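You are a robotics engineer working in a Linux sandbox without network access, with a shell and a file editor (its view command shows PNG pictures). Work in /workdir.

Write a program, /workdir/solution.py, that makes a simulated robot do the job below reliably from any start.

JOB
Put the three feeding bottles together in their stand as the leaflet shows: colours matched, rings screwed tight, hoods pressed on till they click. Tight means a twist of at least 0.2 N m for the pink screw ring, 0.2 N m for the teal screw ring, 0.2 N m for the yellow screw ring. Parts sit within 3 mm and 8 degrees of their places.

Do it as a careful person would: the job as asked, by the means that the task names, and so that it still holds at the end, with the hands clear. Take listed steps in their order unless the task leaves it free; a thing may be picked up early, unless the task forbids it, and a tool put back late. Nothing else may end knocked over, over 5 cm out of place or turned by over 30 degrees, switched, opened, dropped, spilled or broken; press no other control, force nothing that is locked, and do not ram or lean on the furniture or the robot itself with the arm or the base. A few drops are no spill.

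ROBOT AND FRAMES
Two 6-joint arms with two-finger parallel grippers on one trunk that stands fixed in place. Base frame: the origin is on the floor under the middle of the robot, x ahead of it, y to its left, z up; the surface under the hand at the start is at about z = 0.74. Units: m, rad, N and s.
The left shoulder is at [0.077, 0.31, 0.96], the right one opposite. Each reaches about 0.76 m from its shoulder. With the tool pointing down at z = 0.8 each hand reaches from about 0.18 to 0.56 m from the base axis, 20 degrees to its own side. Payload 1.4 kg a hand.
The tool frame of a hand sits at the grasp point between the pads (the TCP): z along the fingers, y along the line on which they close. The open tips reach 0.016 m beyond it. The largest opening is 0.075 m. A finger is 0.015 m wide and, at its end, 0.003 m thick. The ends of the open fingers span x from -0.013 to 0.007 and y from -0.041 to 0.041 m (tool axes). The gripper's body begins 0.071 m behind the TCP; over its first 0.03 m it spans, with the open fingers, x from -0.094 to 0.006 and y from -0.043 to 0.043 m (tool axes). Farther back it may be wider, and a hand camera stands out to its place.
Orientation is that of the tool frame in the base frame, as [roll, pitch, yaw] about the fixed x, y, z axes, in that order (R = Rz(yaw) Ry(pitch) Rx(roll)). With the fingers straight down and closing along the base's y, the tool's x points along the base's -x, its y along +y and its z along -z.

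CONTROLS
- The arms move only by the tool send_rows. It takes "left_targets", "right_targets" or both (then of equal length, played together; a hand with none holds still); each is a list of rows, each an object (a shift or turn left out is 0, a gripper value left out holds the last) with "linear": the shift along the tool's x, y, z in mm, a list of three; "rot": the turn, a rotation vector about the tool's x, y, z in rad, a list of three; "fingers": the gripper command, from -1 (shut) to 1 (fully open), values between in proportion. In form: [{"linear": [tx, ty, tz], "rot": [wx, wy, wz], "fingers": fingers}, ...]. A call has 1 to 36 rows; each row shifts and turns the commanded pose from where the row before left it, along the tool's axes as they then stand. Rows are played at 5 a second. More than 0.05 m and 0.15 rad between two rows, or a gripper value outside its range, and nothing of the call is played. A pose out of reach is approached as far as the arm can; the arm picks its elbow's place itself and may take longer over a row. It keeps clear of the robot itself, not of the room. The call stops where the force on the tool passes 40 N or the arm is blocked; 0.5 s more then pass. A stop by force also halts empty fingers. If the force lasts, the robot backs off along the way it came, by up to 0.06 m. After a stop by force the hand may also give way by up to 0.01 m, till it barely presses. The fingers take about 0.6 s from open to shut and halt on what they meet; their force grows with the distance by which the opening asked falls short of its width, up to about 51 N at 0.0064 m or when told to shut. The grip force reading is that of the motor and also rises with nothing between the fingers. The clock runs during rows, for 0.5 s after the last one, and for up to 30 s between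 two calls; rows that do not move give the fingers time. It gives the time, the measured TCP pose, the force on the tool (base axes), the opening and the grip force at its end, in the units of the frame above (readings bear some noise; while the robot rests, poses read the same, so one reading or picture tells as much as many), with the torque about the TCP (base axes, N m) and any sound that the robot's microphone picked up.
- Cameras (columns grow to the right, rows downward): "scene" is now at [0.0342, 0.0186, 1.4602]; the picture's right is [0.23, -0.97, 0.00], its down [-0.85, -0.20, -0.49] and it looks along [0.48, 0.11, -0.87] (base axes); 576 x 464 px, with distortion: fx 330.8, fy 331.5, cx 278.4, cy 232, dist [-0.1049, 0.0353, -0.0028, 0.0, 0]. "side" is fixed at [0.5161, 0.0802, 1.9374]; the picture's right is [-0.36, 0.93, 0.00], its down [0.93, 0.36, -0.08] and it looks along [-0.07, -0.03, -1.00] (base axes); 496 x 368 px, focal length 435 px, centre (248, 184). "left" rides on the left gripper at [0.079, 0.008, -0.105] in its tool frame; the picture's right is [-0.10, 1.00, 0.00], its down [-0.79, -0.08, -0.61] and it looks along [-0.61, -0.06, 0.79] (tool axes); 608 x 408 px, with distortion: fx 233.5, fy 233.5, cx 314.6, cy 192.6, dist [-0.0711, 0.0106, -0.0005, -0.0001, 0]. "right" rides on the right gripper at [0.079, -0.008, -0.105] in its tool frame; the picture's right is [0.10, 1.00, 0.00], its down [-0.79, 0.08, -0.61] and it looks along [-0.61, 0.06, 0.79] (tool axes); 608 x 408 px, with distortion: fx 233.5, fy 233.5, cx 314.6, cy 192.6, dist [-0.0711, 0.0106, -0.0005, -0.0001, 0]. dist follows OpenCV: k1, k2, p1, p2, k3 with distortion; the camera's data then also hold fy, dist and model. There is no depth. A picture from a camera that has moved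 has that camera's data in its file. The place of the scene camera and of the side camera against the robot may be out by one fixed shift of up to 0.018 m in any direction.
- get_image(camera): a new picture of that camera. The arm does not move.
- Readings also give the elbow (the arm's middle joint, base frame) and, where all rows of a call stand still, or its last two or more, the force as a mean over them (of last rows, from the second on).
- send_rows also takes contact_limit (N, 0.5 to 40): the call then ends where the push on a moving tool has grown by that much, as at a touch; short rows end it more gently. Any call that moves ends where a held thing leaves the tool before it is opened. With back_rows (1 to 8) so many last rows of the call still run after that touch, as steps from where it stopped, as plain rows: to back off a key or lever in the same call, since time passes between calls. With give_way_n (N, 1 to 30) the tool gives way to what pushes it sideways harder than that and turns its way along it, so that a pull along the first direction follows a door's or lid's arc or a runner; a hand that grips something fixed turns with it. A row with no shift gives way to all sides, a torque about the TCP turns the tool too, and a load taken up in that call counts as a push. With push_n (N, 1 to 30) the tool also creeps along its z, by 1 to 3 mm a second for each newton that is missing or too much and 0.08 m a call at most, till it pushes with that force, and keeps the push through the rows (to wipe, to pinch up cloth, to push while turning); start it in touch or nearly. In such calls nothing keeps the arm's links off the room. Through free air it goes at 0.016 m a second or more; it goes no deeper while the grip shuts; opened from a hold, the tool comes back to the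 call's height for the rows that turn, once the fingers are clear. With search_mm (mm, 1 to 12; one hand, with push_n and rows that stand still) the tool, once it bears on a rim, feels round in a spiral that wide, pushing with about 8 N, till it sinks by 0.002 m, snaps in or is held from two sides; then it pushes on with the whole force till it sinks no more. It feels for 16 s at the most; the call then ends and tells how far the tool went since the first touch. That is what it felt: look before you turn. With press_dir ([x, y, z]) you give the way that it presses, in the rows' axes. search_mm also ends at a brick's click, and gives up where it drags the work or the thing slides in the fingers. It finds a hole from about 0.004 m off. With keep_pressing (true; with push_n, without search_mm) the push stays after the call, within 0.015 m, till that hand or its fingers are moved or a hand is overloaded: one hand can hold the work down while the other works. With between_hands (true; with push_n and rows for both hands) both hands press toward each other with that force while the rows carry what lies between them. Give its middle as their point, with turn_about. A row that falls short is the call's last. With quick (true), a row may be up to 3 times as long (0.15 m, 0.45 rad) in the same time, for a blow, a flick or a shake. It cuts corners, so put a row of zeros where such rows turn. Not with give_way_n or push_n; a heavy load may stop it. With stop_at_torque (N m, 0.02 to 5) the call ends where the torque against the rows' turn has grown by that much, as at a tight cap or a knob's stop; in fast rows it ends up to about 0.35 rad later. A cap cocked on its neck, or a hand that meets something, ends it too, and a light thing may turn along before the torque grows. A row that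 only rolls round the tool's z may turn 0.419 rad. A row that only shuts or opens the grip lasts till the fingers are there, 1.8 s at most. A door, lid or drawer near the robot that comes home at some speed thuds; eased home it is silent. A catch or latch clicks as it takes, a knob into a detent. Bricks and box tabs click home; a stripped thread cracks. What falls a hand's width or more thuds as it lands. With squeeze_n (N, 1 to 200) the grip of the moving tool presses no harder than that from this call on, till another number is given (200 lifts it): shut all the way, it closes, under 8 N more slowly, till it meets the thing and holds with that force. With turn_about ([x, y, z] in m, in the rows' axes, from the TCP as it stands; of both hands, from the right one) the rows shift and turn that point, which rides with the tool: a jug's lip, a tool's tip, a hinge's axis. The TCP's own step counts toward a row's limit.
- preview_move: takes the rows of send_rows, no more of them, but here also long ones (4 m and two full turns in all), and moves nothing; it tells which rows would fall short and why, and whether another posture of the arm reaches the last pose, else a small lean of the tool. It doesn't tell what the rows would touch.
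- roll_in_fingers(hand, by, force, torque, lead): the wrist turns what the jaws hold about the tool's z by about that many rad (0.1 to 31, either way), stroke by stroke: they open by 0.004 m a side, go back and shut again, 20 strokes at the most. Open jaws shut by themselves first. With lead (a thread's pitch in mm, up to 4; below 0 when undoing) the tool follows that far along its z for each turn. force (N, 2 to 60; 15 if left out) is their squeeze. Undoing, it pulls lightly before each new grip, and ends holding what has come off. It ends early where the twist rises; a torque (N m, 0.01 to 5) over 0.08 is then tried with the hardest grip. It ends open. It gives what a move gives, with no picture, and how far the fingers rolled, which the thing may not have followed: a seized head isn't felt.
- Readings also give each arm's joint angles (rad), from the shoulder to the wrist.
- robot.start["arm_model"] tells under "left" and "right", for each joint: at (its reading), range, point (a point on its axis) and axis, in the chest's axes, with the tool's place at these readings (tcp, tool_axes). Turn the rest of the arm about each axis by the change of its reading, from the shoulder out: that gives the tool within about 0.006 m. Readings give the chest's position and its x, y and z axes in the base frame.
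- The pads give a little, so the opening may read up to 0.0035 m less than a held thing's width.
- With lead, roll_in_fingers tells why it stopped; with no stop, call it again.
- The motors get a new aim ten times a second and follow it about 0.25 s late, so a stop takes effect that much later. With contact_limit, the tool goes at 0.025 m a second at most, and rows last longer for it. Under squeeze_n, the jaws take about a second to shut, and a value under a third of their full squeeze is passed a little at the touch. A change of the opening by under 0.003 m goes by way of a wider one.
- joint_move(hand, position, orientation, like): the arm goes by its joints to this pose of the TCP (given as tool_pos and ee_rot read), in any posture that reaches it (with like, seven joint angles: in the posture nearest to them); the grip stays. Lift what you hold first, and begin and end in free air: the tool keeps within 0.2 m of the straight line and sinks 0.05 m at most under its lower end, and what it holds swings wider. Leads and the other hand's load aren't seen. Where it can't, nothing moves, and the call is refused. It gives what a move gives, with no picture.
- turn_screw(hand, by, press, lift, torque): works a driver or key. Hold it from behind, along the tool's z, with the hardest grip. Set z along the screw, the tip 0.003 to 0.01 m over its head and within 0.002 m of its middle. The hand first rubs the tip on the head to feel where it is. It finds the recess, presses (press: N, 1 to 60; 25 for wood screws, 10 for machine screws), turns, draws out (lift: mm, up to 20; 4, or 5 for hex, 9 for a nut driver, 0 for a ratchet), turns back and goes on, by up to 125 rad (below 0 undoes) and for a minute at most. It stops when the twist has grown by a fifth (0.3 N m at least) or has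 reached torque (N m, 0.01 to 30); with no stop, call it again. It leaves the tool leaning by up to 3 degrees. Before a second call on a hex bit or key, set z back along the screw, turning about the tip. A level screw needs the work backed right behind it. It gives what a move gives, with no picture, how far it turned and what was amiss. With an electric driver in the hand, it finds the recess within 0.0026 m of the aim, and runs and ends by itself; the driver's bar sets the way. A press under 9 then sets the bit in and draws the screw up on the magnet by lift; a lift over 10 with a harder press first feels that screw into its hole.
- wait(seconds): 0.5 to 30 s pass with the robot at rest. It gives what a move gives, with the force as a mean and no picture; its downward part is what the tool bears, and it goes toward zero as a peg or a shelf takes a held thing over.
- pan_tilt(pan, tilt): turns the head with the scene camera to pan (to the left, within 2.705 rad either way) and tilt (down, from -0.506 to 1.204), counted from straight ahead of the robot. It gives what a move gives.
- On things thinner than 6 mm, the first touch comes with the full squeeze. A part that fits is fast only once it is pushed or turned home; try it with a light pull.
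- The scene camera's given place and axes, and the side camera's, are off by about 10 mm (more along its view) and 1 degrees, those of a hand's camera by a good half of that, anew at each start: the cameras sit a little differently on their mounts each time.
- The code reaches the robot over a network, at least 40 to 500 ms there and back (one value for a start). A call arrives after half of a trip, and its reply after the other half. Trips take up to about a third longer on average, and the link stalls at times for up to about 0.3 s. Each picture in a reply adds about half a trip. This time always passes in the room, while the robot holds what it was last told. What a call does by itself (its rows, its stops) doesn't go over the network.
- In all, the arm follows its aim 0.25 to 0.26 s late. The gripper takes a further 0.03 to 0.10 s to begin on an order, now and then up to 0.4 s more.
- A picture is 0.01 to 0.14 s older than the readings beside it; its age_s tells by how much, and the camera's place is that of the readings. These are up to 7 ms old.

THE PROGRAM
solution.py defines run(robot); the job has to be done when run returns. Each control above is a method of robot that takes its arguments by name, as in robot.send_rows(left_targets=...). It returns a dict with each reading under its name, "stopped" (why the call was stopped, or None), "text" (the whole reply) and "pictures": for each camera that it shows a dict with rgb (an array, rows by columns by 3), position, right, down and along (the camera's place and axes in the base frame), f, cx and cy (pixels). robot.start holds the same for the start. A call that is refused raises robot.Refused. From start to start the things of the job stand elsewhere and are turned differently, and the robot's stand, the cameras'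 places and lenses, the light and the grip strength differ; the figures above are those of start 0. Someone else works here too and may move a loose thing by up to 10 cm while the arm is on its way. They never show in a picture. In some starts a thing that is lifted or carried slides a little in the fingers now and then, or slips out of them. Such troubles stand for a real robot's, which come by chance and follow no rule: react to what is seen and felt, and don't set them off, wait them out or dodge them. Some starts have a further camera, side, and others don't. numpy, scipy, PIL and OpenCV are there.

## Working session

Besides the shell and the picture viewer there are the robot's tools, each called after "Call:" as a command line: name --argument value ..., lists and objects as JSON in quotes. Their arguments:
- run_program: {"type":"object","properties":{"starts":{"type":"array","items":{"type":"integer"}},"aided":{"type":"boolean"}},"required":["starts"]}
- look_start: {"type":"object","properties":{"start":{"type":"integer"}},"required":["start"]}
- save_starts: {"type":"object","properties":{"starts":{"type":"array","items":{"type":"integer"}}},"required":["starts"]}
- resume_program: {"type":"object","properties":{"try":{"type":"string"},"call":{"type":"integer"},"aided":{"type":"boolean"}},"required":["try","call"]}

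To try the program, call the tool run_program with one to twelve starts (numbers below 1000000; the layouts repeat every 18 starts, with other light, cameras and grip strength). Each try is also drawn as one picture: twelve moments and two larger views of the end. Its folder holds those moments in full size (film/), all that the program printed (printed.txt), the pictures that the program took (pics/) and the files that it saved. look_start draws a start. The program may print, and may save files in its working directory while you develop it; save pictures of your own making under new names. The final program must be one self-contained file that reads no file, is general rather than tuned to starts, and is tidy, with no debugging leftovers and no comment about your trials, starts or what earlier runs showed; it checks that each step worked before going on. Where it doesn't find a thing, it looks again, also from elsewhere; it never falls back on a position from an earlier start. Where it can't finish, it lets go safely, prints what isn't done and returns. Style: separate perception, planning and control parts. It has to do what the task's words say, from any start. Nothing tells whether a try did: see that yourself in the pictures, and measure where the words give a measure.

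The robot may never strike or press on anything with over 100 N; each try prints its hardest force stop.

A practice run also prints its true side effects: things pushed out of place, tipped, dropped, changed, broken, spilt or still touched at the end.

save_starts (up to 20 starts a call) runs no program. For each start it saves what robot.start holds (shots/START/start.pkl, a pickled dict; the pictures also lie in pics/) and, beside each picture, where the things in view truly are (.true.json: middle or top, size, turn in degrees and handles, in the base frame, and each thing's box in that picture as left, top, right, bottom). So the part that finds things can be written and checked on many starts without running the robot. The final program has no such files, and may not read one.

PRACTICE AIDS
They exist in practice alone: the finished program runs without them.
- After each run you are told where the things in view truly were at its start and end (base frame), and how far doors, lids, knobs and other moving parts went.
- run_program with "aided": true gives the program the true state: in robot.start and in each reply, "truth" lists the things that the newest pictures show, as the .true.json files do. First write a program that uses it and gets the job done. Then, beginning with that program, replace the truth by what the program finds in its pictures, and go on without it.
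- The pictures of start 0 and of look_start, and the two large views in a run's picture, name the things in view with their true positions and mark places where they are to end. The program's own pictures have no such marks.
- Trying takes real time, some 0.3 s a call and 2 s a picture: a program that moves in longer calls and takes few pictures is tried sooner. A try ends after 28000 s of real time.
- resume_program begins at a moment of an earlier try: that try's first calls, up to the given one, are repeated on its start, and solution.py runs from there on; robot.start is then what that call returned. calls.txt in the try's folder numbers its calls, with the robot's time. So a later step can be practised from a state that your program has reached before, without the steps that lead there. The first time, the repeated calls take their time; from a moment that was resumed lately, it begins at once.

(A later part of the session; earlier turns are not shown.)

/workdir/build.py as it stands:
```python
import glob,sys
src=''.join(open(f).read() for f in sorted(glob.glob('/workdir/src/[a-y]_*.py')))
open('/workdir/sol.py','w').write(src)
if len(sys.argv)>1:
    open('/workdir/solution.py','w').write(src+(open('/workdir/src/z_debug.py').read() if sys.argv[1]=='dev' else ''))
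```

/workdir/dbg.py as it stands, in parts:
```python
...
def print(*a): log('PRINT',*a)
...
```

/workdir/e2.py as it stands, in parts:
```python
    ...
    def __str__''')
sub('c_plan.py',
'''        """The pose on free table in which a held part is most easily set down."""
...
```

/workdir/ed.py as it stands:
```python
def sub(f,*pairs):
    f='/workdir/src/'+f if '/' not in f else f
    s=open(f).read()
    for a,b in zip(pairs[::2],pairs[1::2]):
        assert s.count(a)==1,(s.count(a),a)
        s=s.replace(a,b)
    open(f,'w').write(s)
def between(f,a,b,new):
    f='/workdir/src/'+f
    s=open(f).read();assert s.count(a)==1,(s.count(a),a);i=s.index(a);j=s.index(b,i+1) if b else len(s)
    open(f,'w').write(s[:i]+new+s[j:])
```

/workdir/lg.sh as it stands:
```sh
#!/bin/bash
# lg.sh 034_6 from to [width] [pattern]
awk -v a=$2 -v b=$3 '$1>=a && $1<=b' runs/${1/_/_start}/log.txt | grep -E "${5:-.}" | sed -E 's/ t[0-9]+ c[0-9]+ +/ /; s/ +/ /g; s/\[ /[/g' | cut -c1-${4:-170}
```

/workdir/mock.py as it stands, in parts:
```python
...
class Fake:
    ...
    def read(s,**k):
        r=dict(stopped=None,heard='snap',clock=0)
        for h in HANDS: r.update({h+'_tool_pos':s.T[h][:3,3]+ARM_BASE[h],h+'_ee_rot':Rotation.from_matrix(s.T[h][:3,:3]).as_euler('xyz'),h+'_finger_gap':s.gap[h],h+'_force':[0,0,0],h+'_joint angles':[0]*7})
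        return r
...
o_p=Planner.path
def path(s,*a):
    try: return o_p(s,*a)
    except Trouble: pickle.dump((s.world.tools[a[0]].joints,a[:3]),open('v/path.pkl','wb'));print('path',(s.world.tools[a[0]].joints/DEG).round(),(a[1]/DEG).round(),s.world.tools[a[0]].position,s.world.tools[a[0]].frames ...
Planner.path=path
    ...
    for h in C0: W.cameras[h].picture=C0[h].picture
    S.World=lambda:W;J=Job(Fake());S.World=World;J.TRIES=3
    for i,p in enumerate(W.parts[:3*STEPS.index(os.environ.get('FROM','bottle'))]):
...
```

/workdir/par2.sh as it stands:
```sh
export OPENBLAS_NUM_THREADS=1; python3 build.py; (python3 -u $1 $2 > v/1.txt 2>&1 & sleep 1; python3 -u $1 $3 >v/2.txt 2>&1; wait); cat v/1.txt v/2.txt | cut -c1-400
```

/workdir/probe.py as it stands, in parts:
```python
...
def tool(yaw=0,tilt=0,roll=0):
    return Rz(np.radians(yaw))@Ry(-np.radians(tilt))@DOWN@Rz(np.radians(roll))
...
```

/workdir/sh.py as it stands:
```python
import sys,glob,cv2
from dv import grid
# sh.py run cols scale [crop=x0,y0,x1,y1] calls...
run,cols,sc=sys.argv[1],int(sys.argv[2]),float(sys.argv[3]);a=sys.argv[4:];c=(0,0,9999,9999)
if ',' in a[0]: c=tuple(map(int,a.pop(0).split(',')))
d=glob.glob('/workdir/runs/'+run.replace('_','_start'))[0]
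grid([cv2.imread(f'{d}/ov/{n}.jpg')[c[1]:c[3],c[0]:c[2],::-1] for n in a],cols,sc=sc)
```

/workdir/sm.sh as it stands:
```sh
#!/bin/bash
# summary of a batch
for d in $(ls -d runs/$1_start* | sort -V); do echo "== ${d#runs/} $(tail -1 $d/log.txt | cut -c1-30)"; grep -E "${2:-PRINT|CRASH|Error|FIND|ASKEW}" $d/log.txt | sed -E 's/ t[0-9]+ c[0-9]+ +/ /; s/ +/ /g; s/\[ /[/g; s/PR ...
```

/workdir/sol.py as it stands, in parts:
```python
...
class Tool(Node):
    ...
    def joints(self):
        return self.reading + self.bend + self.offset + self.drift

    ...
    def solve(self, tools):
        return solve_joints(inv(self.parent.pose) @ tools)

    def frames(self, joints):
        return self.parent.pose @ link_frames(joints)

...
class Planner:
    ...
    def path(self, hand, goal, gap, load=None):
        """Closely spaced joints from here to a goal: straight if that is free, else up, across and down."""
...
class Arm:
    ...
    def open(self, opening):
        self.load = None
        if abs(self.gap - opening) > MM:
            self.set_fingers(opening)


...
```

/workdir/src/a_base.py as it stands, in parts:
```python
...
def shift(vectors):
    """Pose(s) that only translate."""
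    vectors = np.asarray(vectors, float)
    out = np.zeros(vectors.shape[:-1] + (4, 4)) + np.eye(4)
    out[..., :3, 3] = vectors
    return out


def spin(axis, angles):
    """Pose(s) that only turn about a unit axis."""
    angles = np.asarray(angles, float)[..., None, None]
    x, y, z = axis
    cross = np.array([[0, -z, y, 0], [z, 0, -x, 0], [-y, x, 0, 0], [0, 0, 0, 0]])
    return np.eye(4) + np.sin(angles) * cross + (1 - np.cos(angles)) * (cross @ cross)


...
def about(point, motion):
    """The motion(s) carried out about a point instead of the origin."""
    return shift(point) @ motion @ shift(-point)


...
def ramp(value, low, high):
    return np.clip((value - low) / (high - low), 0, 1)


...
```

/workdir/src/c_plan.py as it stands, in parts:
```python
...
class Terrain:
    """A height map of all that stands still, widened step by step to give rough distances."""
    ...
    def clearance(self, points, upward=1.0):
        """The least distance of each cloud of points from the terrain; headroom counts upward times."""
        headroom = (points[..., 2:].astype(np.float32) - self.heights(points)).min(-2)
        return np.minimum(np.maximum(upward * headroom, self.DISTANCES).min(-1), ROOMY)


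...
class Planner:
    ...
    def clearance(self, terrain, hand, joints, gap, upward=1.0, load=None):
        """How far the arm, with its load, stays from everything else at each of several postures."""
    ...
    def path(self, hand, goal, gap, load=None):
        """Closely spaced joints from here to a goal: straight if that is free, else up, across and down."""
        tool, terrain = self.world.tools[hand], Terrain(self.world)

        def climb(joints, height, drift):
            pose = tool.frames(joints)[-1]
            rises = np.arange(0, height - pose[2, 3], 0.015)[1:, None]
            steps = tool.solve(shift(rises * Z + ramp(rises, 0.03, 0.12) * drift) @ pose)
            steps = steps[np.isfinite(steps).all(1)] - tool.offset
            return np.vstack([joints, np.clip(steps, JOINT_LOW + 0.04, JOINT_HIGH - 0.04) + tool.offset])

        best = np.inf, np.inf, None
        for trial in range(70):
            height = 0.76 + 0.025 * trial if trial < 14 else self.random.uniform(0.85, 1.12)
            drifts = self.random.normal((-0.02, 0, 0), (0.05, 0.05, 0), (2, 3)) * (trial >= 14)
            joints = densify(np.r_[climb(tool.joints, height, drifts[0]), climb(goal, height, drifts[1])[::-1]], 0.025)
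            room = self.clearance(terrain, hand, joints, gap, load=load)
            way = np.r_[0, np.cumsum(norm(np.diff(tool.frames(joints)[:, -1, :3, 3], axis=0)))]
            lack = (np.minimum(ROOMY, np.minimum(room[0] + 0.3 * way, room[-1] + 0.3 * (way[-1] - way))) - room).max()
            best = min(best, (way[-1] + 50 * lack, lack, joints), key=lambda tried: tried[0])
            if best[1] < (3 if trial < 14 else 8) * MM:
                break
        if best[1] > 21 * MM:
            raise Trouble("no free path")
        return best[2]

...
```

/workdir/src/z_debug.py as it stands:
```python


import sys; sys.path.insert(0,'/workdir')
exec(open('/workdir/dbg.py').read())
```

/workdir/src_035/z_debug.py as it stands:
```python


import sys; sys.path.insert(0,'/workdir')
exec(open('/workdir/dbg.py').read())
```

```bash
cd /workdir && sed -i 's/S.World=World;/S.World=World;J.planner.random=np.random.default_rng();/' mock.py && FROM=hood bash par2.sh mock.py "5 5 5 5 5 5 5 5 5 5 5 5 1 2 3 4" "5 5 5 5 5 5 5 5 5 5 6 10 11 12" | grep -v "<ok>"
```

```text
path [-23.  72. -57.  65.  -7.  34.] [ 14.  25. -10.  56.   0.  10.] [0.5 0.1 0.8] [0.5 0.4 1. ] [0. 0.]
path [-23.  72. -57.  65.  -7.  34.] [  4.  37. -22.  64. -10. -17.] [0.5 0.1 0.8] [0.5 0.3 0.9] [0. 0.]
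path [-23.  72. -57.  65.  -7.  34.] [ 25.  42. -20.  67.   2.   5.] [0.5 0.1 0.8] [0.4 0.5 0.9] [0. 0.]
path [-23.  72. -57.  65.  -7.  34.] [ 14.  45. -24.  64.  13.  12.] [0.5 0.1 0.8] [0.5 0.5 0.9] [0. 0.]
path [-23.  72. -57.  65.  -7.  34.] [  3.  29. -16.  63.  -4.  -1.] [0.5 0.1 0.8] [0.5 0.3 1. ] [0. 0.]
path [-23.  72. -57.  65.  -7.  34.] [17. 24. -9. 57. -3. 12.] [0.5 0.1 0.8] [0.5 0.4 1. ] [0. 0.]
path [-23.  72. -57.  65.  -7.  34.] [  6.  27. -15.  64.  -2.   2.] [0.5 0.1 0.8] [0.5 0.3 1. ] [0. 0.]
path [-23.  72. -57.  65.  -7.  34.] [ 24.  37. -14.  69.   8.  -6.] [0.5 0.1 0.8] [0.4 0.5 0.9] [0. 0.]
5 8s 44 |ho L R L <The hood of the pink bottle: no free path>   <The hood of the pink bottle: no free path>   <The hood of the pink bottle: no free path>  <Not done: hood of the pink bottle> 
path [-23.  72. -57.  65.  -7.  34.] [ 11.  28. -15.  62.  10.   7.] [0.5 0.1 0.8] [0.5 0.4 1. ] [0. 0.]
path [-23.  72. -57.  65.  -7.  34.] [  6.  33. -23.  68.  -7.   2.] [0.5 0.1 0.8] [0.5 0.3 1. ] [0. 0.]
path [-23.  72. -57.  65.  -7.  34.] [  8.  24. -10.  57.  14.   6.] [0.5 0.1 0.8] [0.5 0.4 1. ] [0. 0.]
path [-23.  72. -57.  65.  -7.  34.] [  6.  37. -19.  50.  17.  29.] [0.5 0.1 0.8] [0.5 0.4 0.9] [0. 0.]
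path [-23.  72. -57.  65.  -7.  34.] [ 23.  36. -15.  62.   2.  -5.] [0.5 0.1 0.8] [0.4 0.5 0.9] [0. 0.]
path [-23.  72. -57.  65.  -7.  34.] [ 10.  32. -22.  66.   5.   6.] [0.5 0.1 0.8] [0.5 0.4 1. ] [0. 0.]
path [-23.  72. -57.  65.  -7.  34.] [ 19.  35. -10.  61.   6. -18.] [0.5 0.1 0.8] [0.4 0.4 0.9] [0. 0.]
path [-23.  72. -57.  65.  -7.  34.] [ 27.  36. -13.  64.  -8. -10.] [0.5 0.1 0.8] [0.4 0.5 0.9] [0. 0.]
path [-23.  72. -57.  65.  -7.  34.] [ 18.  46. -24.  61.  -4.  31.] [0.5 0.1 0.8] [0.5 0.5 0.9] [0. 0.]
path [-23.  72. -57.  65.  -7.  34.] [ 10.  33. -24.  66.  11.   7.] [0.5 0.1 0.8] [0.5 0.4 1. ] [0. 0.]
path [-23.  72. -57.  65.  -7.  34.] [ 10.  26. -16.  63.   5.   6.] [0.5 0.1 0.8] [0.5 0.4 1. ] [0. 0.]
5 8s 44 |ho L R L <The hood of the pink bottle: no free path>   <The hood of the pink bottle: no free path>   <The hood of the pink bottle: no free path>  <Not done: hood of the pink bottle> 
```

```bash
cd /workdir && python3 - <<'E'
from ed import *
sub('c_plan.py','''        def climb(joints, height, drift):
            pose = tool.frames(joints)[-1]
''','''        def climb(joints, height, stray):
            pose = tool.frames(joints)[-1]
            *drift, pitch = stray * self.random.normal((-0.02, 0, 0, -0.3), (0.05, 0.05, 0, 0.35))
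''','''            steps = tool.solve(shift(rises * Z + ramp(rises, 0.03, 0.12) * drift) @ pose)
''','''            pitching = about(pose[:3, 3], spin(spin(Z, joints[0])[:3, 1], pitch * ramp(rises[:, 0], 0, 0.12)))
            steps = tool.solve(shift(rises * Z + ramp(rises, 0.03, 0.12) * drift) @ pitching @ pose)
''','''            drifts = self.random.normal((-0.02, 0, 0), (0.05, 0.05, 0), (2, 3)) * (trial >= 14)
''','','drifts[0])','trial >= 14)','drifts[1])','trial >= 14)','for trial in range(70)','for trial in range(100)')
s=open('mock.py').read().replace("    try: return o_p(s,*a)\n","""    try:
        q=o_p(s,*a);room=s.clearance(Terrain(s.world),a[0],q,a[2],load=a[3])
        if room.min()<min(room[0],room[-1],.012)-.002: out.append('[room %d %d %d]'%(room[0]*1000,room.min()*1000,room[-1]*1000))
        return q
""");open('mock.py','w').write(s)
E
FROM=hood bash par2.sh mock.py "5 5 5 5 5 5 5 5 5 5 5 5" "5 5 5 5 5 5 5 5 5 5 5 5" | cut -d' ' -f4- | sort | uniq -c;  bash par2.sh mock.py "1 8" "12 16"
```

```text
      1 |ho L R L[room 10 4 20] <ok> 
      6 |ho L R L[room 10 6 18] <ok> 
      1 |ho L R L[room 10 6 20] <ok> 
      1 |ho L R L[room 10 6 24] <ok> 
     15 |ho L R L[room 10 6 26] <ok> 
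1 76s 422 |bo L L L|co L L L(18)L(35)L|st R R RL|te L R R(1)L|ri L...N22-43 L...[room 6 2 13].N17-42 L...N24-43|ho L RL R <ok> 
8 80s 484 L|bo L L L|co L L L(6)L|st R R(2)L R(5)L|te L L R|ri L....N16-47 R.....N10-55N12-18 RL...[room 6 3 13].N18-42|ho L RL RL <ok> 
12 74s 393 |bo L L L|co L L(8)L L(19)R(32)L|st R R R|te R R L|ri L...N26-43 R...N21-47 L(1)...N26-43|ho R L R <ok> 
Traceback (most recent call last):
  File "/workdir/mock.py", line 56, in <module>
    J.work();J.finish();print(s,'%.0fs'%(time.time()-t0),J.link.robot.n,''.join(out).replace('All three bottles are put together.','ok'))
    ~~~~~~^^
  File "/workdir/sol.py", line 2282, in work
    self.prepare(kind, colours)
    ~~~~~~~~~~~~^^^^^^^^^^^^^^^
  File "/workdir/mock.py", line 30, in <lambda>
    o=getattr(Job,name);setattr(Job,name,lambda s,*a,**k:(f(s,*a),o(s,*a,**k))[1])
                                                                  ~^^^^^^^^^^
  File "/workdir/sol.py", line 2268, in prepare
    self.find(needed)
    ~~~~~~~~~^^^^^^^^
  File "/workdir/sol.py", line 1903, in find
    thing.may_have_fallen |= thing.lost
    ^^^^^^^^^^^^^^^^^^^^^
AttributeError: 'Thing' object has no attribute 'may_have_fallen'
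```

```bash
cd /workdir && python3 build.py dev && python3 -c "
import os;os.chdir('/tmp');import sys;sys.path.insert(0,'/workdir');import solution" && grep -n "def _(o,s,pose,point" dbg.py
```

```text
64:def _(o,s,pose,point=np.zeros(3),**k):
```

Call:
run_program --starts '[37,38,39,40,43,44,45,47,49,51,52,41]' --aided true

```text
start 37: the simulator could not run this start; take another

start 38: the program ran to its end; ended at 2763 s after 925 calls; force stops 0; side effects: none; picture: runs/036_start38/film.png
truly, at the start (base frame, m): white bottle stand middle [0.455, 0.175, 0.754], turned -90.0 degrees; pink feeding bottle middle [0.344, 0.342, 0.802], turned -120.0 degrees; pink handle collar middle [0.556, 0.576, 0.761], turned -30.0 degrees; vent straw middle [0.652, -0.256, 0.753], turned -81.0 degrees; teat middle [0.615, -0.083, 0.76], turned 118.0 degrees; teal feeding bottle middle [0.558, 0.34, 0.802], turned 163.0 degrees; teal handle collar middle [0.285, 0.495, 0.769], turned -126.0 degrees; vent straw middle [0.518, -0.059, 0.755], turned -177.0 degrees; teat middle [0.351, -0.198, 0.764], turned -62.0 degrees; yellow feeding bottle middle [0.299, 0.187, 0.802], turned -63.0 degrees; yellow handle collar middle [0.43, 0.557, 0.775], turned -90.0 degrees; vent straw middle [0.372, -0.113, 0.757], turned 98.0 degrees; teat middle [0.457, -0.129, 0.764], turned -74.0 degrees; pink screw ring middle [0.476, -0.401, 0.75], turned 91.0 degrees; pink teat hood middle [0.307, 0.031, 0.766], turned 10.0 degrees; teal screw ring middle [0.312, -0.085, 0.754], turned -90.0 degrees
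truly, at the end (base frame, m): white bottle stand middle [0.455, 0.175, 0.754], turned -90.0 degrees; pink feeding bottle middle [0.459, 0.3, 0.808], turned -128.0 degrees; pink handle collar middle [0.458, 0.3, 0.825], turned -90.0 degrees; vent straw middle [0.458, 0.049, 0.841], turned -176.0 degrees; teat middle [0.458, 0.048, 0.892], turned 146.0 degrees; teal feeding bottle middle [0.458, 0.175, 0.808], turned 143.0 degrees; teal handle collar middle [0.458, 0.175, 0.825], turned 89.0 degrees; vent straw middle [0.459, 0.299, 0.841], turned 17.0 degrees; teat middle [0.458, 0.175, 0.892], turned -56.0 degrees; yellow feeding bottle middle [0.459, 0.049, 0.808], turned -70.0 degrees; yellow handle collar middle [0.459, 0.049, 0.825], turned 91.0 degrees; vent straw middle [0.458, 0.175, 0.841], turned 176.0 degrees; teat middle [0.459, 0.298, 0.892], turned -7.0 degrees; pink screw ring middle [0.459, 0.297, 0.88], turned -85.0 degrees; pink teat hood middle [0.307, 0.031, 0.766], turned 10.0 degrees; teal screw ring middle [0.458, 0.175, 0.867], turned 117.0 degrees

start 39: the program ran to its end; ended at 2946 s after 987 calls; force stops 0; side effects: none; picture: runs/036_start39/film.png
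truly, at the start (base frame, m): white bottle stand middle [0.405, 0.225, 0.754], turned -90.0 degrees; pink feeding bottle middle [0.38, 0.49, 0.806], turned -90.0 degrees; pink handle collar middle [0.564, 0.586, 0.756], turned 12.0 degrees; vent straw middle [0.247, 0.149, 0.753], turned -125.0 degrees; teat middle [0.315, 0.076, 0.76], turned 28.0 degrees; teal feeding bottle middle [0.516, 0.183, 0.802], turned -102.0 degrees; teal handle collar middle [0.263, 0.701, 0.769], turned -122.0 degrees; vent straw middle [0.494, 0.054, 0.753], turned 161.0 degrees; teat middle [0.237, 0.079, 0.76], turned -170.0 degrees; yellow feeding bottle middle [0.261, 0.377, 0.802], turned -81.0 degrees; yellow handle collar middle [0.38, 0.607, 0.775], turned -90.0 degrees; vent straw middle [0.221, -0.285, 0.753], turned -44.0 degrees; teat middle [0.331, -0.079, 0.764], turned 25.0 degrees; pink screw ring middle [0.374, -0.187, 0.754], turned -106.0 degrees; pink teat hood middle [0.628, -0.152, 0.766], turned 77.0 degrees; teal screw ring middle [0.262, -0.035, 0.754], turned -90.0 degrees
truly, at the end (base frame, m): white bottle stand middle [0.405, 0.225, 0.754], turned -90.0 degrees; pink feeding bottle middle [0.409, 0.349, 0.808], turned -110.0 degrees; pink handle collar middle [0.409, 0.349, 0.825], turned 89.0 degrees; vent straw middle [0.409, 0.099, 0.841], turned 107.0 degrees; teat middle [0.408, 0.224, 0.892], turned -164.0 degrees; teal feeding bottle middle [0.408, 0.224, 0.808], turned -102.0 degrees; teal handle collar middle [0.409, 0.224, 0.825], turned 89.0 degrees; vent straw middle [0.409, 0.349, 0.841], turned 80.0 degrees; teat middle [0.408, 0.349, 0.892], turned -128.0 degrees; yellow feeding bottle middle [0.409, 0.099, 0.808], turned -133.0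 degrees; yellow handle collar middle [0.408, 0.099, 0.825], turned 90.0 degrees; vent straw middle [0.408, 0.224, 0.841], turned 93.0 degrees; teat middle [0.409, 0.099, 0.892], turned 63.0 degrees; pink screw ring middle [0.409, 0.349, 0.867], turned 160.0 degrees; pink teat hood middle [0.409, 0.349, 0.898], turned 178.0 degrees; teal screw ring middle [0.408, 0.224, 0.867], turned 18.0 degrees

start 40: the simulator could not run this start; take another

start 43: the program ran to its end; ended at 2631 s after 878 calls; force stops 0; side effects: none; picture: runs/036_start43/film.png
truly, at the start (base frame, m): white bottle stand middle [0.586, 0.133, 0.754], turned -93.0 degrees; pink feeding bottle middle [0.477, 0.413, 0.806], turned -90.0 degrees; pink handle collar middle [0.5, 0.586, 0.761], turned -51.0 degrees; vent straw middle [0.376, 0.08, 0.753], turned -39.0 degrees; teat middle [0.492, -0.033, 0.76], turned 90.0 degrees; teal feeding bottle middle [0.467, 0.184, 0.802], turned 20.0 degrees; teal handle collar middle [0.348, 0.202, 0.767], turned -121.0 degrees; vent straw middle [0.701, -0.359, 0.753], turned -137.0 degrees; teat middle [0.36, -0.024, 0.76], turned 88.0 degrees; yellow feeding bottle middle [0.449, 0.266, 0.802], turned 85.0 degrees; yellow handle collar middle [0.72, 0.491, 0.767], turned -140.0 degrees; vent straw middle [0.373, -0.216, 0.758], turned 126.0 degrees; teat middle [0.474, -0.214, 0.764], turned -160.0 degrees; pink screw ring middle [0.472, -0.407, 0.75], turned 180.0 degrees; pink teat hood middle [0.72, -0.139, 0.766], turned -69.0 degrees; teal screw ring middle [0.362, -0.135, 0.754], turned -90.0 degrees
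truly, at the end (base frame, m): white bottle stand middle [0.587, 0.133, 0.754], turned -93.0 degrees; pink feeding bottle middle [0.597, 0.258, 0.808], turned -108.0 degrees; pink handle collar middle [0.45, 0.251, 0.755], turned -43.0 degrees; vent straw middle [0.591, 0.134, 0.841], turned 79.0 degrees; teat middle [0.585, 0.008, 0.892], turned 90.0 degrees; teal feeding bottle middle [0.59, 0.133, 0.808], turned 49.0 degrees; teal handle collar middle [0.591, 0.134, 0.825], turned -91.0 degrees; vent straw middle [0.701, -0.359, 0.753], turned -137.0 degrees; teat middle [0.59, 0.133, 0.892], turned 139.0 degrees; yellow feeding bottle middle [0.585, 0.008, 0.808], turned 55.0 degrees; yellow handle collar middle [0.585, 0.009, 0.825], turned -92.0 degrees; vent straw middle [0.585, 0.008, 0.841], turned 114.0 degrees; teat middle [0.474, -0.214, 0.764], turned -160.0 degrees; pink screw ring middle [0.472, -0.407, 0.75], turned 180.0 degrees; pink teat hood middle [0.72, -0.139, 0.766], turned -69.0 degrees; teal screw ring middle [0.59, 0.133, 0.867], turned 119.0 degrees

start 44: the program ran to its end; ended at 3311 s after 1142 calls; force stops 0; side effects: none; picture: runs/036_start44/film.png
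truly, at the start (base frame, m): white bottle stand middle [0.549, 0.138, 0.754], turned -89.0 degrees; pink feeding bottle middle [0.53, 0.39, 0.806], turned -90.0 degrees; pink handle collar middle [0.643, 0.568, 0.769], turned -141.0 degrees; vent straw middle [0.721, -0.315, 0.753], turned 29.0 degrees; teat middle [0.405, 0.018, 0.76], turned 17.0 degrees; teal feeding bottle middle [0.436, 0.451, 0.806], turned 128.0 degrees; teal handle collar middle [0.789, 0.441, 0.767], turned 157.0 degrees; vent straw middle [0.681, -0.21, 0.756], turned 73.0 degrees; teat middle [0.338, -0.199, 0.76], turned -174.0 degrees; yellow feeding bottle middle [0.448, 0.27, 0.802], turned 164.0 degrees; yellow handle collar middle [0.53, 0.507, 0.775], turned -90.0 degrees; vent straw middle [0.602, -0.256, 0.757], turned -63.0 degrees; teat middle [0.492, -0.311, 0.764], turned -90.0 degrees; pink screw ring middle [0.412, -0.311, 0.754], turned -90.0 degrees; pink teat hood middle [0.409, -0.405, 0.766], turned -121.0 degrees; teal screw ring middle [0.404, 0.13, 0.75], turned 173.0 degrees
truly, at the end (base frame, m): white bottle stand middle [0.548, 0.137, 0.754], turned -89.0 degrees; pink feeding bottle middle [0.55, 0.261, 0.808], turned -66.0 degrees; pink handle collar middle [0.55, 0.261, 0.825], turned 137.0 degrees; vent straw middle [0.55, 0.261, 0.841], turned 56.0 degrees; teat middle [0.55, 0.261, 0.892], turned 113.0 degrees; teal feeding bottle middle [0.552, 0.137, 0.808], turned 91.0 degrees; teal handle collar middle [0.41, 0.239, 0.755], turned 137.0 degrees; vent straw middle [0.78, -0.168, 0.753], turned 65.0 degrees; teat middle [0.338, -0.199, 0.76], turned -174.0 degrees; yellow feeding bottle middle [0.553, 0.012, 0.808], turned 135.0 degrees; yellow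 handle collar middle [0.553, 0.012, 0.825], turned 92.0 degrees; vent straw middle [0.553, 0.012, 0.841], turned -164.0 degrees; teat middle [0.553, 0.013, 0.892], turned -12.0 degrees; pink screw ring middle [0.55, 0.261, 0.867], turned -62.0 degrees; pink teat hood middle [0.409, -0.405, 0.766], turned -121.0 degrees; teal screw ring middle [0.404, 0.13, 0.75], turned 173.0 degrees

start 45: the program did not end by itself; ended at 354 s after 105 calls; force stops 0; side effects: pink feeder is still touched; picture: runs/036_start45/film.png
truly, at the start (base frame, m): white bottle stand middle [0.555, 0.125, 0.754], turned -90.0 degrees; pink feeding bottle middle [0.786, 0.408, 0.802], turned -12.0 degrees; pink handle collar middle [0.679, 0.586, 0.767], turned 121.0 degrees; vent straw middle [0.609, -0.118, 0.761], turned -9.0 degrees; teat middle [0.341, 0.158, 0.76], turned 45.0 degrees; teal feeding bottle middle [0.647, 0.28, 0.802], turned 5.0 degrees; teal handle collar middle [0.415, 0.585, 0.769], turned 86.0 degrees; vent straw middle [0.742, -0.203, 0.753], turned 161.0 degrees; teat middle [0.615, -0.415, 0.76], turned 90.0 degrees; yellow feeding bottle middle [0.447, 0.18, 0.802], turned 137.0 degrees; yellow handle collar middle [0.53, 0.507, 0.775], turned -90.0 degrees; vent straw middle [0.475, -0.151, 0.757], turned 6.0 degrees; teat middle [0.508, -0.417, 0.76], turned 73.0 degrees; pink screw ring middle [0.427, -0.02, 0.75], turned 135.0 degrees; pink teat hood middle [0.435, -0.44, 0.766], turned -86.0 degrees; teal screw ring middle [0.412, -0.135, 0.754], turned -90.0 degrees
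truly, at the end (base frame, m): white bottle stand middle [0.555, 0.125, 0.754], turned -90.0 degrees; pink feeding bottle middle [0.559, 0.249, 0.834], turned -20.0 degrees; pink handle collar middle [0.679, 0.586, 0.767], turned 121.0 degrees; vent straw middle [0.609, -0.118, 0.761], turned -9.0 degrees; teat middle [0.341, 0.158, 0.76], turned 45.0 degrees; teal feeding bottle middle [0.56, 0.125, 0.808], turned -10.0 degrees; vent straw middle [0.742, -0.203, 0.753], turned 161.0 degrees; teat middle [0.615, -0.415, 0.76], turned 90.0 degrees; yellow feeding bottle middle [0.559, 0.0, 0.808], turned 122.0 degrees; yellow handle collar middle [0.53, 0.507, 0.775], turned -90.0 degrees; vent straw middle [0.475, -0.151, 0.757], turned 6.0 degrees; teat middle [0.508, -0.417, 0.76], turned 73.0 degrees; pink screw ring middle [0.427, -0.02, 0.75], turned 135.0 degrees; pink teat hood middle [0.435, -0.44, 0.766], turned -86.0 degrees; teal screw ring middle [0.412, -0.135, 0.754], turned -90.0 degrees; teal teat hood middle [0.571, -0.311, 0.77], turned -90.0 degrees

start 47: the simulator could not run this start; take another

start 49: the simulator could not run this start; take another

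start 51: the simulator could not run this start; take another

start 52: the simulator could not run this start; take another

start 41: the program ran to its end; ended at 2064 s after 669 calls; force stops 0; side effects: none; picture: runs/036_start41/film.png
truly, at the start (base frame, m): white bottle stand middle [0.455, 0.225, 0.754], turned -90.0 degrees; pink feeding bottle middle [0.491, 0.521, 0.806], turned -84.0 degrees; pink handle collar middle [0.551, 0.202, 0.767], turned 99.0 degrees; vent straw middle [0.331, 0.031, 0.758], turned 152.0 degrees; teat middle [0.39, -0.125, 0.764], turned 125.0 degrees; teal feeding bottle middle [0.549, 0.368, 0.802], turned 166.0 degrees; teal handle collar middle [0.446, 0.723, 0.769], turned 125.0 degrees; vent straw middle [0.508, -0.068, 0.76], turned 32.0 degrees; teat middle [0.531, -0.283, 0.76], turned 89.0 degrees; yellow feeding bottle middle [0.399, 0.512, 0.806], turned -84.0 degrees; yellow handle collar middle [0.326, 0.334, 0.767], turned 49.0 degrees; vent straw middle [0.406, -0.225, 0.757], turned 105.0 degrees; teat middle [0.367, -0.351, 0.76], turned 153.0 degrees; pink screw ring middle [0.312, -0.211, 0.754], turned -90.0 degrees; pink teat hood middle [0.546, 0.093, 0.766], turned -96.0 degrees; teal screw ring middle [0.312, -0.035, 0.754], turned -90.0 degrees
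truly, at the end (base frame, m): white bottle stand middle [0.455, 0.225, 0.754], turned -90.0 degrees; pink feeding bottle middle [0.459, 0.351, 0.808], turned -100.0 degrees; pink handle collar middle [0.459, 0.351, 0.825], turned 90.0 degrees; vent straw middle [0.459, 0.351, 0.841], turned 1.0 degrees; teat middle [0.459, 0.351, 0.892], turned -171.0 degrees; teal feeding bottle middle [0.458, 0.225, 0.808], turned 142.0 degrees; teal handle collar middle [0.459, 0.225, 0.825], turned 90.0 degrees; vent straw middle [0.458, 0.099, 0.841], turned 132.0 degrees; teat middle [0.458, 0.1, 0.892], turned -154.0 degrees; yellow feeding bottle middle [0.458, 0.1, 0.808], turned -137.0 degrees; yellow handle collar middle [0.458, 0.1, 0.825], turned -90.0 degrees; vent straw middle [0.459, 0.225, 0.841], turned 121.0 degrees; teat middle [0.458, 0.225, 0.892], turned -129.0 degrees; pink screw ring middle [0.459, 0.351, 0.867], turned 137.0 degrees; pink teat hood middle [0.459, 0.351, 0.898], turned -136.0 degrees; teal screw ring middle [0.458, 0.225, 0.867], turned 130.0 degrees
```

```bash
cd /workdir; ls runs | grep 036; ./sm.sh 036 "PRINT|CRASH|FIND|ASKEW" 130 22
```

```text
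036_start37
036_start38
036_start39
036_start40
036_start41
036_start43
036_start44
036_start45
036_start47
036_start49
036_start51
036_start52
== 036_start37 22 t38 c18   found white teat 
== 036_start38 925 t2763 c649 END
235 pink collar: the pink collar is still on the table
307 pink collar: the pink collar is still on the table
531 yellow teat: the white teat did not go down into its seat
762 pink ring: the pink ring slipped out of the fingers
762 FIND ['pink ring']
797 pink ring: the pink ring is not where it was
797 FIND ['pink ring']
830 pink ring: the pink ring is not where it was
830 FIND ['pink ring']
864 pink ring: the pink ring is not where it was
925 Not done: ring of the pink bottle, hood of the pink bottle
== 036_start39 987 t2946 c606 END
228 pink collar: the pink collar is still on the table
299 pink collar: the pink collar is still on the table
365 pink collar: the pink collar is still on the table
987 All three bottles are put together.
== 036_start40 115 t534 c284   look left 2 d 
== 036_start41 669 t2064 c474 END
640 seat True 0.56 ASKEW [456.6 102.2 898.8] t17 yellow hood [457.3 103. 897.7] y36 t0 -
669 All three bottles are put together.
== 036_start43 878 t2631 c589 END
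153 yellow collar: the yellow collar is not where it was
153 FIND ['yellow collar']
239 yellow collar: the yellow collar is still on the table
306 pink collar: the pink collar is not where it was
306 FIND ['pink collar']
347 yellow collar: the yellow collar did not go down into its seat
367 pink collar: the left hand is held off its aim
447 pink collar: the pink collar is still on the table
453 pink collar: the pink collar is not where it was
878 Not done: collar of the pink bottle, straw of the pink bottle, teat of the pink bottle, ring of the pink bottle, hood of the p
== 036_start44 1142 t3311 c647 END
255 teal collar: the teal collar is still on the table
330 teal collar: the teal collar is still on the table
336 teal collar: the teal collar has moved
414 teal collar: the teal collar is still on the table
459 pink straw: the blue straw slipped out of the fingers
459 FIND ['blue straw']
538 FIND ['white teat']
615 yellow ring: the yellow ring did not go down into its seat
625 yellow ring: the yellow ring did not go down into its seat
932 pink ring: the pink ring does not get tight
995 pink ring: the pink ring does not get tight
1055 pink ring: the pink ring does not get tight
1112 pink ring: the pink ring does not get tight
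1142 Not done: collar of the teal bottle, straw of the teal bottle, teat of the teal bottle, ring of the pink bottle, ring of the 
== 036_start45 101 t341 c235   look left 3 d 
== 036_start47 37 t136 c129   look left 15 d 
== 036_start49 26 t47 c105   look right 11 d 
== 036_start51 582 t1997 c533   look right 12
124 yellow bottle: the yellow bottle did not go down into its seat
133 yellow bottle: the yellow bottle did not go down into its seat
144 yellow bottle: the yellow bottle did not go down into its seat
156 seat True 0.68 ASKEW [461.3 50.8 809.6] t4 yellow bottle [462.5 53. 807.3] y-104 t0 true [460 50 808] y132 t0
306 FIND ['white teat']
376 pink teat: the white teat slipped out of the fingers
376 FIND ['white teat']
404 pink teat: the white teat is not where it was
404 FIND ['white teat']
427 pink teat: the white teat is not where it was
427 FIND ['white teat']
470 pink teat: the fingers did not close well on the white teat
470 FIND ['yellow ring']
580 yellow ring: the yellow ring did not go down into its seat
== 036_start52 43 t164 c219 SURVEY missing ['
```

```bash
cd /workdir && for d in runs/036_start* runs/035_start11 runs/035_start14; do echo $d $(ls -l --time-style=+%H:%M $d/log.txt | awk '{print $6}') $(du -sm $d | cut -f1)MB $(ls $d | tr '\n' ' ' | cut -c1-80) pics=$(ls $d/pics 2>/dev/null | grep -c png); done; cat runs/036_start45/printed.txt | tail -5; tail -3 runs/036_start45/calls.txt; df -h /workdir | tail -1; free -m; nproc; du -sm runs
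```

```text
runs/036_start37 16:26 8MB log.txt moves.pkl ov pics printed.txt solution.py st tk pics=14
runs/036_start38 18:36 315MB calls.txt film film.png log.txt moves.pkl ov pics printed.txt solution.py st tk pics=259
runs/036_start39 18:40 277MB calls.txt film film.png log.txt moves.pkl ov pics printed.txt solution.py st tk pics=250
runs/036_start40 17:22 43MB log.txt moves.pkl ov pics printed.txt solution.py st tk pics=44
runs/036_start41 18:20 221MB calls.txt film film.png log.txt moves.pkl ov pics printed.txt solution.py st tk pics=178
runs/036_start43 18:31 251MB calls.txt film film.png log.txt moves.pkl ov pics printed.txt solution.py st tk pics=220
runs/036_start44 18:54 324MB calls.txt film film.png log.txt moves.pkl ov pics printed.txt solution.py st tk pics=273
runs/036_start45 17:09 41MB calls.txt film film.png log.txt moves.pkl ov pics printed.txt solution.py st tk pics=40
runs/036_start47 16:50 14MB log.txt moves.pkl ov pics printed.txt solution.py st tk pics=20
runs/036_start49 16:41 11MB log.txt moves.pkl ov pics printed.txt solution.py st tk pics=16
runs/036_start51 18:13 197MB log.txt moves.pkl ov pics printed.txt solution.py st tk pics=172
runs/036_start52 16:59 19MB log.txt moves.pkl ov pics printed.txt solution.py st tk pics=23
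runs/035_start11 15:33 253MB calls.txt film film.png log.txt moves.pkl ov pics printed.txt solution.py st tk pics=222
runs/035_start14 15:32 229MB calls.txt film film.png log.txt moves.pkl ov pics printed.txt solution.py st tk pics=188
103 346.9 s send_rows
104 349.7 s send_rows
105 353.6 s send_rows
/dev/vda        252G  5.7G   76G   7% /
               total        used        free      shared  buff/cache   available
Mem:            3984         345        3671          13         183        3639
Swap:              0           0           0
2
3401	runs
```

```bash
cd /workdir && for r in 036_start41 036_start39 036_start45 036_start52 035_start14; do python3 - $r <<'E'
import os,sys,time
d='runs/'+sys.argv[1]+'/ov';L=sorted((int(f[:-4]),os.path.getmtime(d+'/'+f)) for f in os.listdir(d))
print(sys.argv[1],*['%d@%s'%(n,time.strftime('%H:%M',time.gmtime(t))) for n,t in L[::max(1,len(L)//14)]+L[-1:]])
E
done; cut -c1-200 runs/036_start52/log.txt | tail -32
```

```text
036_start41 20@16:24 43@16:49 80@17:09 121@17:19 161@17:21 200@17:32 240@17:34 288@17:36 330@17:39 387@17:43 428@17:47 482@17:52 525@17:55 578@18:02 627@18:17 667@18:20 668@18:20
036_start39 20@16:23 66@17:07 125@17:19 197@17:32 269@17:36 336@17:41 404@17:46 473@17:51 551@17:57 616@18:02 693@18:21 772@18:27 847@18:32 915@18:36 986@18:40 986@18:40
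036_start45 20@16:23 25@16:24 29@16:24 34@16:25 38@16:25 42@16:25 46@16:49 53@16:49 57@16:50 67@16:59 75@17:07 79@17:07 88@17:08 97@17:08 101@17:09 101@17:09
036_start52 20@16:25 22@16:25 24@16:25 26@16:26 28@16:41 30@16:41 33@16:49 35@16:49 37@16:50 39@16:58 41@16:59 43@16:59 43@16:59
035_start14 20@15:00 45@15:02 90@15:03 139@15:05 188@15:07 235@15:09 282@15:12 326@15:13 365@15:15 408@15:17 464@15:21 519@15:24 578@15:27 632@15:29 681@15:31 718@15:32
6 t10 c10   found 17
20 t36 c11   look right 12 d [10.  -8.2 -5.6] bad yellow_hood(1.0 0.00 0.3 0)
20 t36 c16   found blue straw [641.   19.2 753.9] y82 t79 true [634  26 753] y86 t76 yellow bottle [385.2 144.9 801.5] y0 t1 true [379 149 802] y-67 t0 blue straw [ 672.5 -445.5  754.6] y-49 t78 true 
22 t45 c16   look right 6 d [0.1 1.  1.8] bad
24 t51 c20   look right 8 d [-0.1 -0.7  0.3] bad
26 t57 c23   look right 17 d [ 0.4  0.2 -1. ] bad
26 t57 c26   found blue straw [ 671.8 -444.7  754.7] y-53 t75 true [ 671 -439  753] y-56 t76
28 t63 c106   look right 12 d [-0.1  0.4 -0.2] bad
30 t96 c109   look right 11 d [0.2 0.3 0. ] bad
33 t105 c159   look left 17 d [ 4.7 -1.5 -3.3] bad
35 t138 c161   look left 7 d [ 0.6 -2.1  1.3] bad
37 t143 c163   look left 4 d [-0.2 -0.8 -0.2] bad
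39 t150 c210   look left 4 d [-0.6  0.4 -0.3] bad
41 t152 c213   look left 4 d [0.2 0.  0.5] bad
43 t164 c215   look left 6 d [ 0.1 -0.5 -0. ] bad
43 t164 c219 SURVEY missing ['white leaflet']
```

```bash
cd /workdir && for r in 38 39; do echo == $r; ./lg.sh 036_$r 150 400 170 "pick|relay done|grip|MOVED" | grep -E "pink|grip" | sed -E 's/pink (handle )?collar//; s/\[[-0-9. ]*\]$//; s/ assemble.*//; s/(grip [0-9.]+).*/\1/; s/\.[0-9]([ \]])/\1/g' | head -42 | cut -c1-120; done
```

```text
== 38
154 pick left  [552.1 578.4 760.3] y149 t49 true [556 576 761] y-30 t49 site 36 cost 30.7 tilt 42 incl 41 
159 grip 0.0072
167 MOVED  [321 261 762] t47 [311 262 755] t61 let_go open set_fingers
168 relay done  [321. 260.5 759.9] y90 t45 true [311 262 755] y-91 t61
174 pick left  [314.4 260.8 756.8] y88 t60 true [311 262 755] y-91 t61 site 25 cost 21.9 tilt 31 incl -29 
180 grip 0.0072
189 relay done  [324.7 247.8 755.9] y0 t58 true [322 250 755] y179 t61
195 pick right  [326.3 250.2 754.9] y0 t61 true [322 250 755] y179 t61 site 11 cost 10.2 tilt 60 incl -38 
198 MOVED  [322 248 757] t58 [323 253 755] t61 close_on settle glide
201 grip 0.0053
209 MOVED  [318 154 770] t1 [320 146 766] t21 let_go open set_fingers
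210 MOVED  [320 146 766] t21 [317 163 755] t61 set_down let_go glide
210 relay done  [324.2 153.2 766.5] y180 t0 true [317 163 755] y-12 t61
220 pick right  [321.1 161.1 754.9] y-11 t60 true [317 163 755] y-12 t61 site 11 cost 11.8 tilt 60 incl -37 
223 MOVED  [317 163 755] t61 [319 166 755] t61 close_on settle glide
225 grip 0.0053
234 MOVED  [319 152 767] t1 [320 144 766] t20 let_go open set_fingers
235 MOVED  [320 144 766] t20 [317 162 755] t61 set_down let_go glide
235 relay done  [323.4 151.2 766.5] y180 t0 true [317 162 755] y165 t61
242 pick left  [320.9 161.3 755. ] y-15 t61 true [317 162 755] y165 t61 site 35 cost 12.2 tilt 40 incl -37 
246 MOVED  [317 162 755] t61 [317 165 759] t60 close_on grip set_fingers
246 grip 0.0065
254 MOVED  [318 154 767] t1 [321 154 767] t7 let_go open set_fingers
255 MOVED  [321 154 767] t7 [320 153 755] t61 set_down let_go glide
255 relay done  [322.7 151.7 766.5] y90 t0 true [320 153 755] y-89 t61
259 pick left  [323.5 152.7 754.9] y91 t60 true [320 153 755] y-89 t61 site 24 cost 20.4 tilt 29 incl 29 
263 grip 0.0072
272 relay done  [288.5 330.5 755.9] y135 t58 true [284 330 755] y-45 t61
276 pick left  [286.9 330.2 755.7] y134 t60 true [284 330 755] y-45 t61 site 35 cost 9.1 tilt 45 incl -38 
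280 MOVED  [284 331 757] t59 [281 329 758] t60 close_on grip set_fingers
280 grip 0.0057
288 MOVED  [319 247 767] t1 [322 250 767] t9 let_go open set_fingers
289 MOVED  [322 250 767] t9 [318 245 755] t61 set_down let_go glide
289 relay done  [323.3 246.6 766.5] y135 t0 true [318 245 755] y-45 t61
293 pick left  [321.5 244. 754.8] y135 t60 true [318 245 755] y-45 t61 site 24 cost 20.4 tilt 29 incl 29 
298 grip 0.0072
306 MOVED  [284 331 757] t60 [281 330 755] t61 let_go open set_fingers
307 relay done  [287.7 330.8 755.9] y135 t58 true [281 330 755] y-45 t61
311 pick left  [284.9 329.9 755.7] y134 t60 true [281 330 755] y-45 t61 site 35 cost 9.0 tilt 45 incl -38 
314 MOVED  [281 330 755] t61 [279 328 757] t60 close_on grip set_fingers
314 grip 0.0057
321 MOVED  [320 247 767] t1 [322 249 767] t9 let_go open set_fingers
== 39
160 pick left  [552.2 585.1 756. ] y12 t63 true [564 586 756] y12 t63 site 8 cost 21.6 tilt 40 incl 36 
163 MOVED  [564 586 756] t63 [565 590 756] t63 close_on settle glide
165 grip 0.0063
173 MOVED  [524 155 770] t1 [523 153 767] t8 let_go open set_fingers
174 MOVED  [523 153 767] t8 [524 154 755] t61 set_down let_go glide
174 relay done  [513.3 151.2 766.5] y-45 t0 true [524 154 755] y-46 t61
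180 pick left  [513.7 151.7 754.4] y-45 t60 true [524 154 755] y-46 t61 site 25 cost 29.6 tilt 36 incl -29 
186 grip 0.0073
195 relay done  [274. 247.1 755.9] y-45 t58 true [286 251 755] y-46 t61
199 pick left  [274.3 248. 754.5] y-45 t61 true [286 251 755] y-46 t61 site 31 cost 26.6 tilt 30 incl -29 
203 grip 0.0073
210 MOVED  [630 -61 761] t44 [623 -54 755] t61 let_go open set_fingers
211 relay done  [620. -64.8 759.9] y45 t45 true [623 -54 755] y43 t61
215 pick left  [614.1 -57.2 758.5] y43 t59 true [623 -54 755] y43 t61 site 30 cost 21.8 tilt 31 incl 30 
219 grip 0.0073
227 MOVED  [262 345 759] t60 [258 344 755] t61 let_go open set_fingers
228 relay done  [252.4 342.3 755.9] y135 t58 true [258 344 755] y136 t61
232 pick left  [249.3 338.9 755.1] y136 t60 true [258 344 755] y136 t61 site 8 cost 9.6 tilt 45 incl 37 
238 MOVED  [258 344 755] t61 [254 340 759] t60 close_on grip set_fingers
238 grip 0.006
247 MOVED  [522 155 767] t1 [519 153 767] t9 let_go open set_fingers
248 MOVED  [519 153 767] t9 [523 156 755] t61 set_down let_go glide
248 relay done  [513.4 151. 766.5] y-45 t0 true [523 156 755] y-45 t61
254 pick left  [514.7 151.4 754.9] y-45 t61 true [523 156 755] y-45 t61 site 25 cost 29.6 tilt 36 incl -29 
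258 grip 0.0073
267 relay done  [276.2 247. 755.9] y-45 t58 true [286 253 755] y-46 t61
271 pick left  [276.3 248.2 754.5] y-45 t61 true [286 253 755] y-46 t61 site 25 cost 24.6 tilt 30 incl -29 
274 grip 0.0073
281 MOVED  [261 347 763] t57 [258 351 755] t61 let_go open set_fingers
282 relay done  [251.3 342.9 755.9] y0 t58 true [258 351 755] y-3 t61
287 pick left  [248.8 345.3 755.6] y-2 t60 true [258 351 755] y-3 t61 site 8 cost 9.7 tilt 52 incl 38 
291 MOVED  [258 351 755] t61 [259 354 758] t60 close_on grip set_fingers
291 grip 0.0055
298 MOVED  [261 347 767] t1 [264 345 767] t9 let_go open set_fingers
299 MOVED  [264 345 767] t9 [260 349 755] t61 set_down let_go glide
299 relay done  [251.7 343.4 766.5] y45 t0 true [260 349 755] y44 t61
303 pick left  [250.6 344.6 754.7] y44 t60 true [260 349 755] y44 t61 site 19 cost 21.3 tilt 29 incl -29 
307 grip 0.0073
315 MOVED  [260 346 757] t57 [260 349 755] t61 let_go open set_fingers
316 relay done  [251.1 342.3 755.9] y0 t58 true [260 349 755] y-1 t61
320 pick left  [250.6 343.3 755.3] y0 t60 true [260 349 755] y-1 t61 site 8 cost 10.2 tilt 45 incl 38 
321 MOVED  [260 349 755] t61 [262 352 755] t61 close_on settle glide
```

```bash
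cd /workdir && ./lg.sh 036_38 311 345 150 | grep -v "look\|found"; ./lg.sh 036_39 160 175 170 | grep -v found; python3 sh.py 036_39 3 1.3 190,80,510,340 160 167 169; cp v/a.png v/b.png
```

```text
311 pick left pink collar [284.9 329.9 755.7] y134 t60 true [281 330 755] y-45 t61 site 35 cost 9.0 tilt 45 incl -38 [25. 50. 10. 66. -29. 25.]
312 settle 1 [0. 0.1 0.7] F [0.1 0.1 1.1] 
313 settle 1 [-0.1 0.5 -0.2] F [-0.3 0. 0.8] 
314 MOVED pink handle collar [281 330 755] t61 [279 328 757] t60 close_on grip set_fingers
314 grip 0.0057 [0.6 -2.1 1.9]
315 glide [1.4 0.4 -0.7] F [-0.3 -0.2 -0.5] pink collar [281. 346. 779.9] y134 t60 true [276 347 779] y-44 t58 gap 0.0057
316 relay [323.1 246.9 766.5]
319 settle 1 [0.2 -0.4 0.3] F [0.6 0. 0.8] pink collar [323.2 246.5 772.9] y134 t0 true [319 247 773] y-45 t1
320 glide [1. -0.5 1.9] F [1. 0.4 1.2] pink collar [324.1 246.4 767.4] y135 t0 true [320 247 767] y-45 t1 gap 0.0057
321 MOVED pink handle collar [320 247 767] t1 [322 249 767] t9 let_go open set_fingers
322 MOVED pink handle collar [322 249 767] t9 [318 243 755] t61 set_down let_go glide
322 relay done pink collar [324.1 246.4 766.5] y135 t0 true [318 243 755] y-45 t61
328 pick left pink collar [321.7 242.9 755.1] y135 t60 true [318 243 755] y-45 t61 site 24 cost 20.4 tilt 29 incl 29 [-32. 18. 48. 18. 28. 15.]
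330 settle 2 [0.6 -0.4 -0.9] F [0.1 -0.4 -0.1] 
333 settle 3 [1.8 -1. -0.3] F [-0.8 -1.1 0.9] 
334 grip 0.0072 [0.2 0.3 0.4]
335 glide [-0.1 -1.6 0.2] F [0. 0.9 -1.7] pink collar [311.7 231.2 781.7] y134 t60 true [308 231 782] y-45 t61 gap 0.0072
336 relay [287.5 330.7 755.9]
340 settle 2 [-1. -0. -0.3] F [-0.9 -1.3 0.4] pink collar [286.3 330.7 761.6] y135 t58 true [284 331 759] y-45 t60
341 glide [0. 1.1 2.5] F [-0.2 -0.4 4. ] pink collar [287.5 332.1 757.4] y134 t58 true [285 332 755] y-46 t60 gap 0.0072
343 relay done pink collar [287.5 332.1 755.9] y135 t58 true [285 332 755] y-46 t61
160 look left 2 d [0.4 -0.4 0. ] bad
160 pick left pink collar [552.2 585.1 756. ] y12 t63 true [564 586 756] y12 t63 site 8 cost 21.6 tilt 40 incl 36 [16. 63. -21. 20. 30. 72.]
162 settle 2 [2.4 0.2 3.1] F [-2.6 -0.5 0.7] 
163 MOVED pink handle collar [564 586 756] t63 [565 590 756] t63 close_on settle glide
164 settle 2 [0.1 0.7 0.3] F [-4.2 -0.6 1.2] 
165 grip 0.0063 [1.6 0.6 1.3]
166 glide [-0.2 -0.4 -5. ] F [1.3 0.5 -0.6] pink collar [539. 575.6 776.6] y12 t63 true [548 579 777] y9 t63 gap 0.006
167 look left 2 d [-0.1 0.1 -0.2] bad HELD [14.5 -24. 29.9] [-32.6 0. -47.1]
167 relay [513.1 151. 766.5]
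169 look left 10 d [-1.4 -1.9 0.8] bad HELD [14.4 -24.5 30. ] [-32.4 1. -47.2]
171 settle 2 [1.1 -0.2 -2. ] F [-2.2 0.3 0.3] pink collar [514.4 150.9 770.4] y-45 t0 true [526 155 771] y-46 t1
172 glide [0.1 0.1 1. ] F [-1.2 0.6 1.5] pink collar [513.3 151.2 766.5] y-45 t0 true [525 155 767] y-46 t1 gap 0.006
173 MOVED pink handle collar [524 155 770] t1 [523 153 767] t8 let_go open set_fingers
174 MOVED pink handle collar [523 153 767] t8 [524 154 755] t61 set_down let_go glide
174 relay done pink collar [513.3 151.2 766.5] y-45 t0 true [524 154 755] y-46 t61
```

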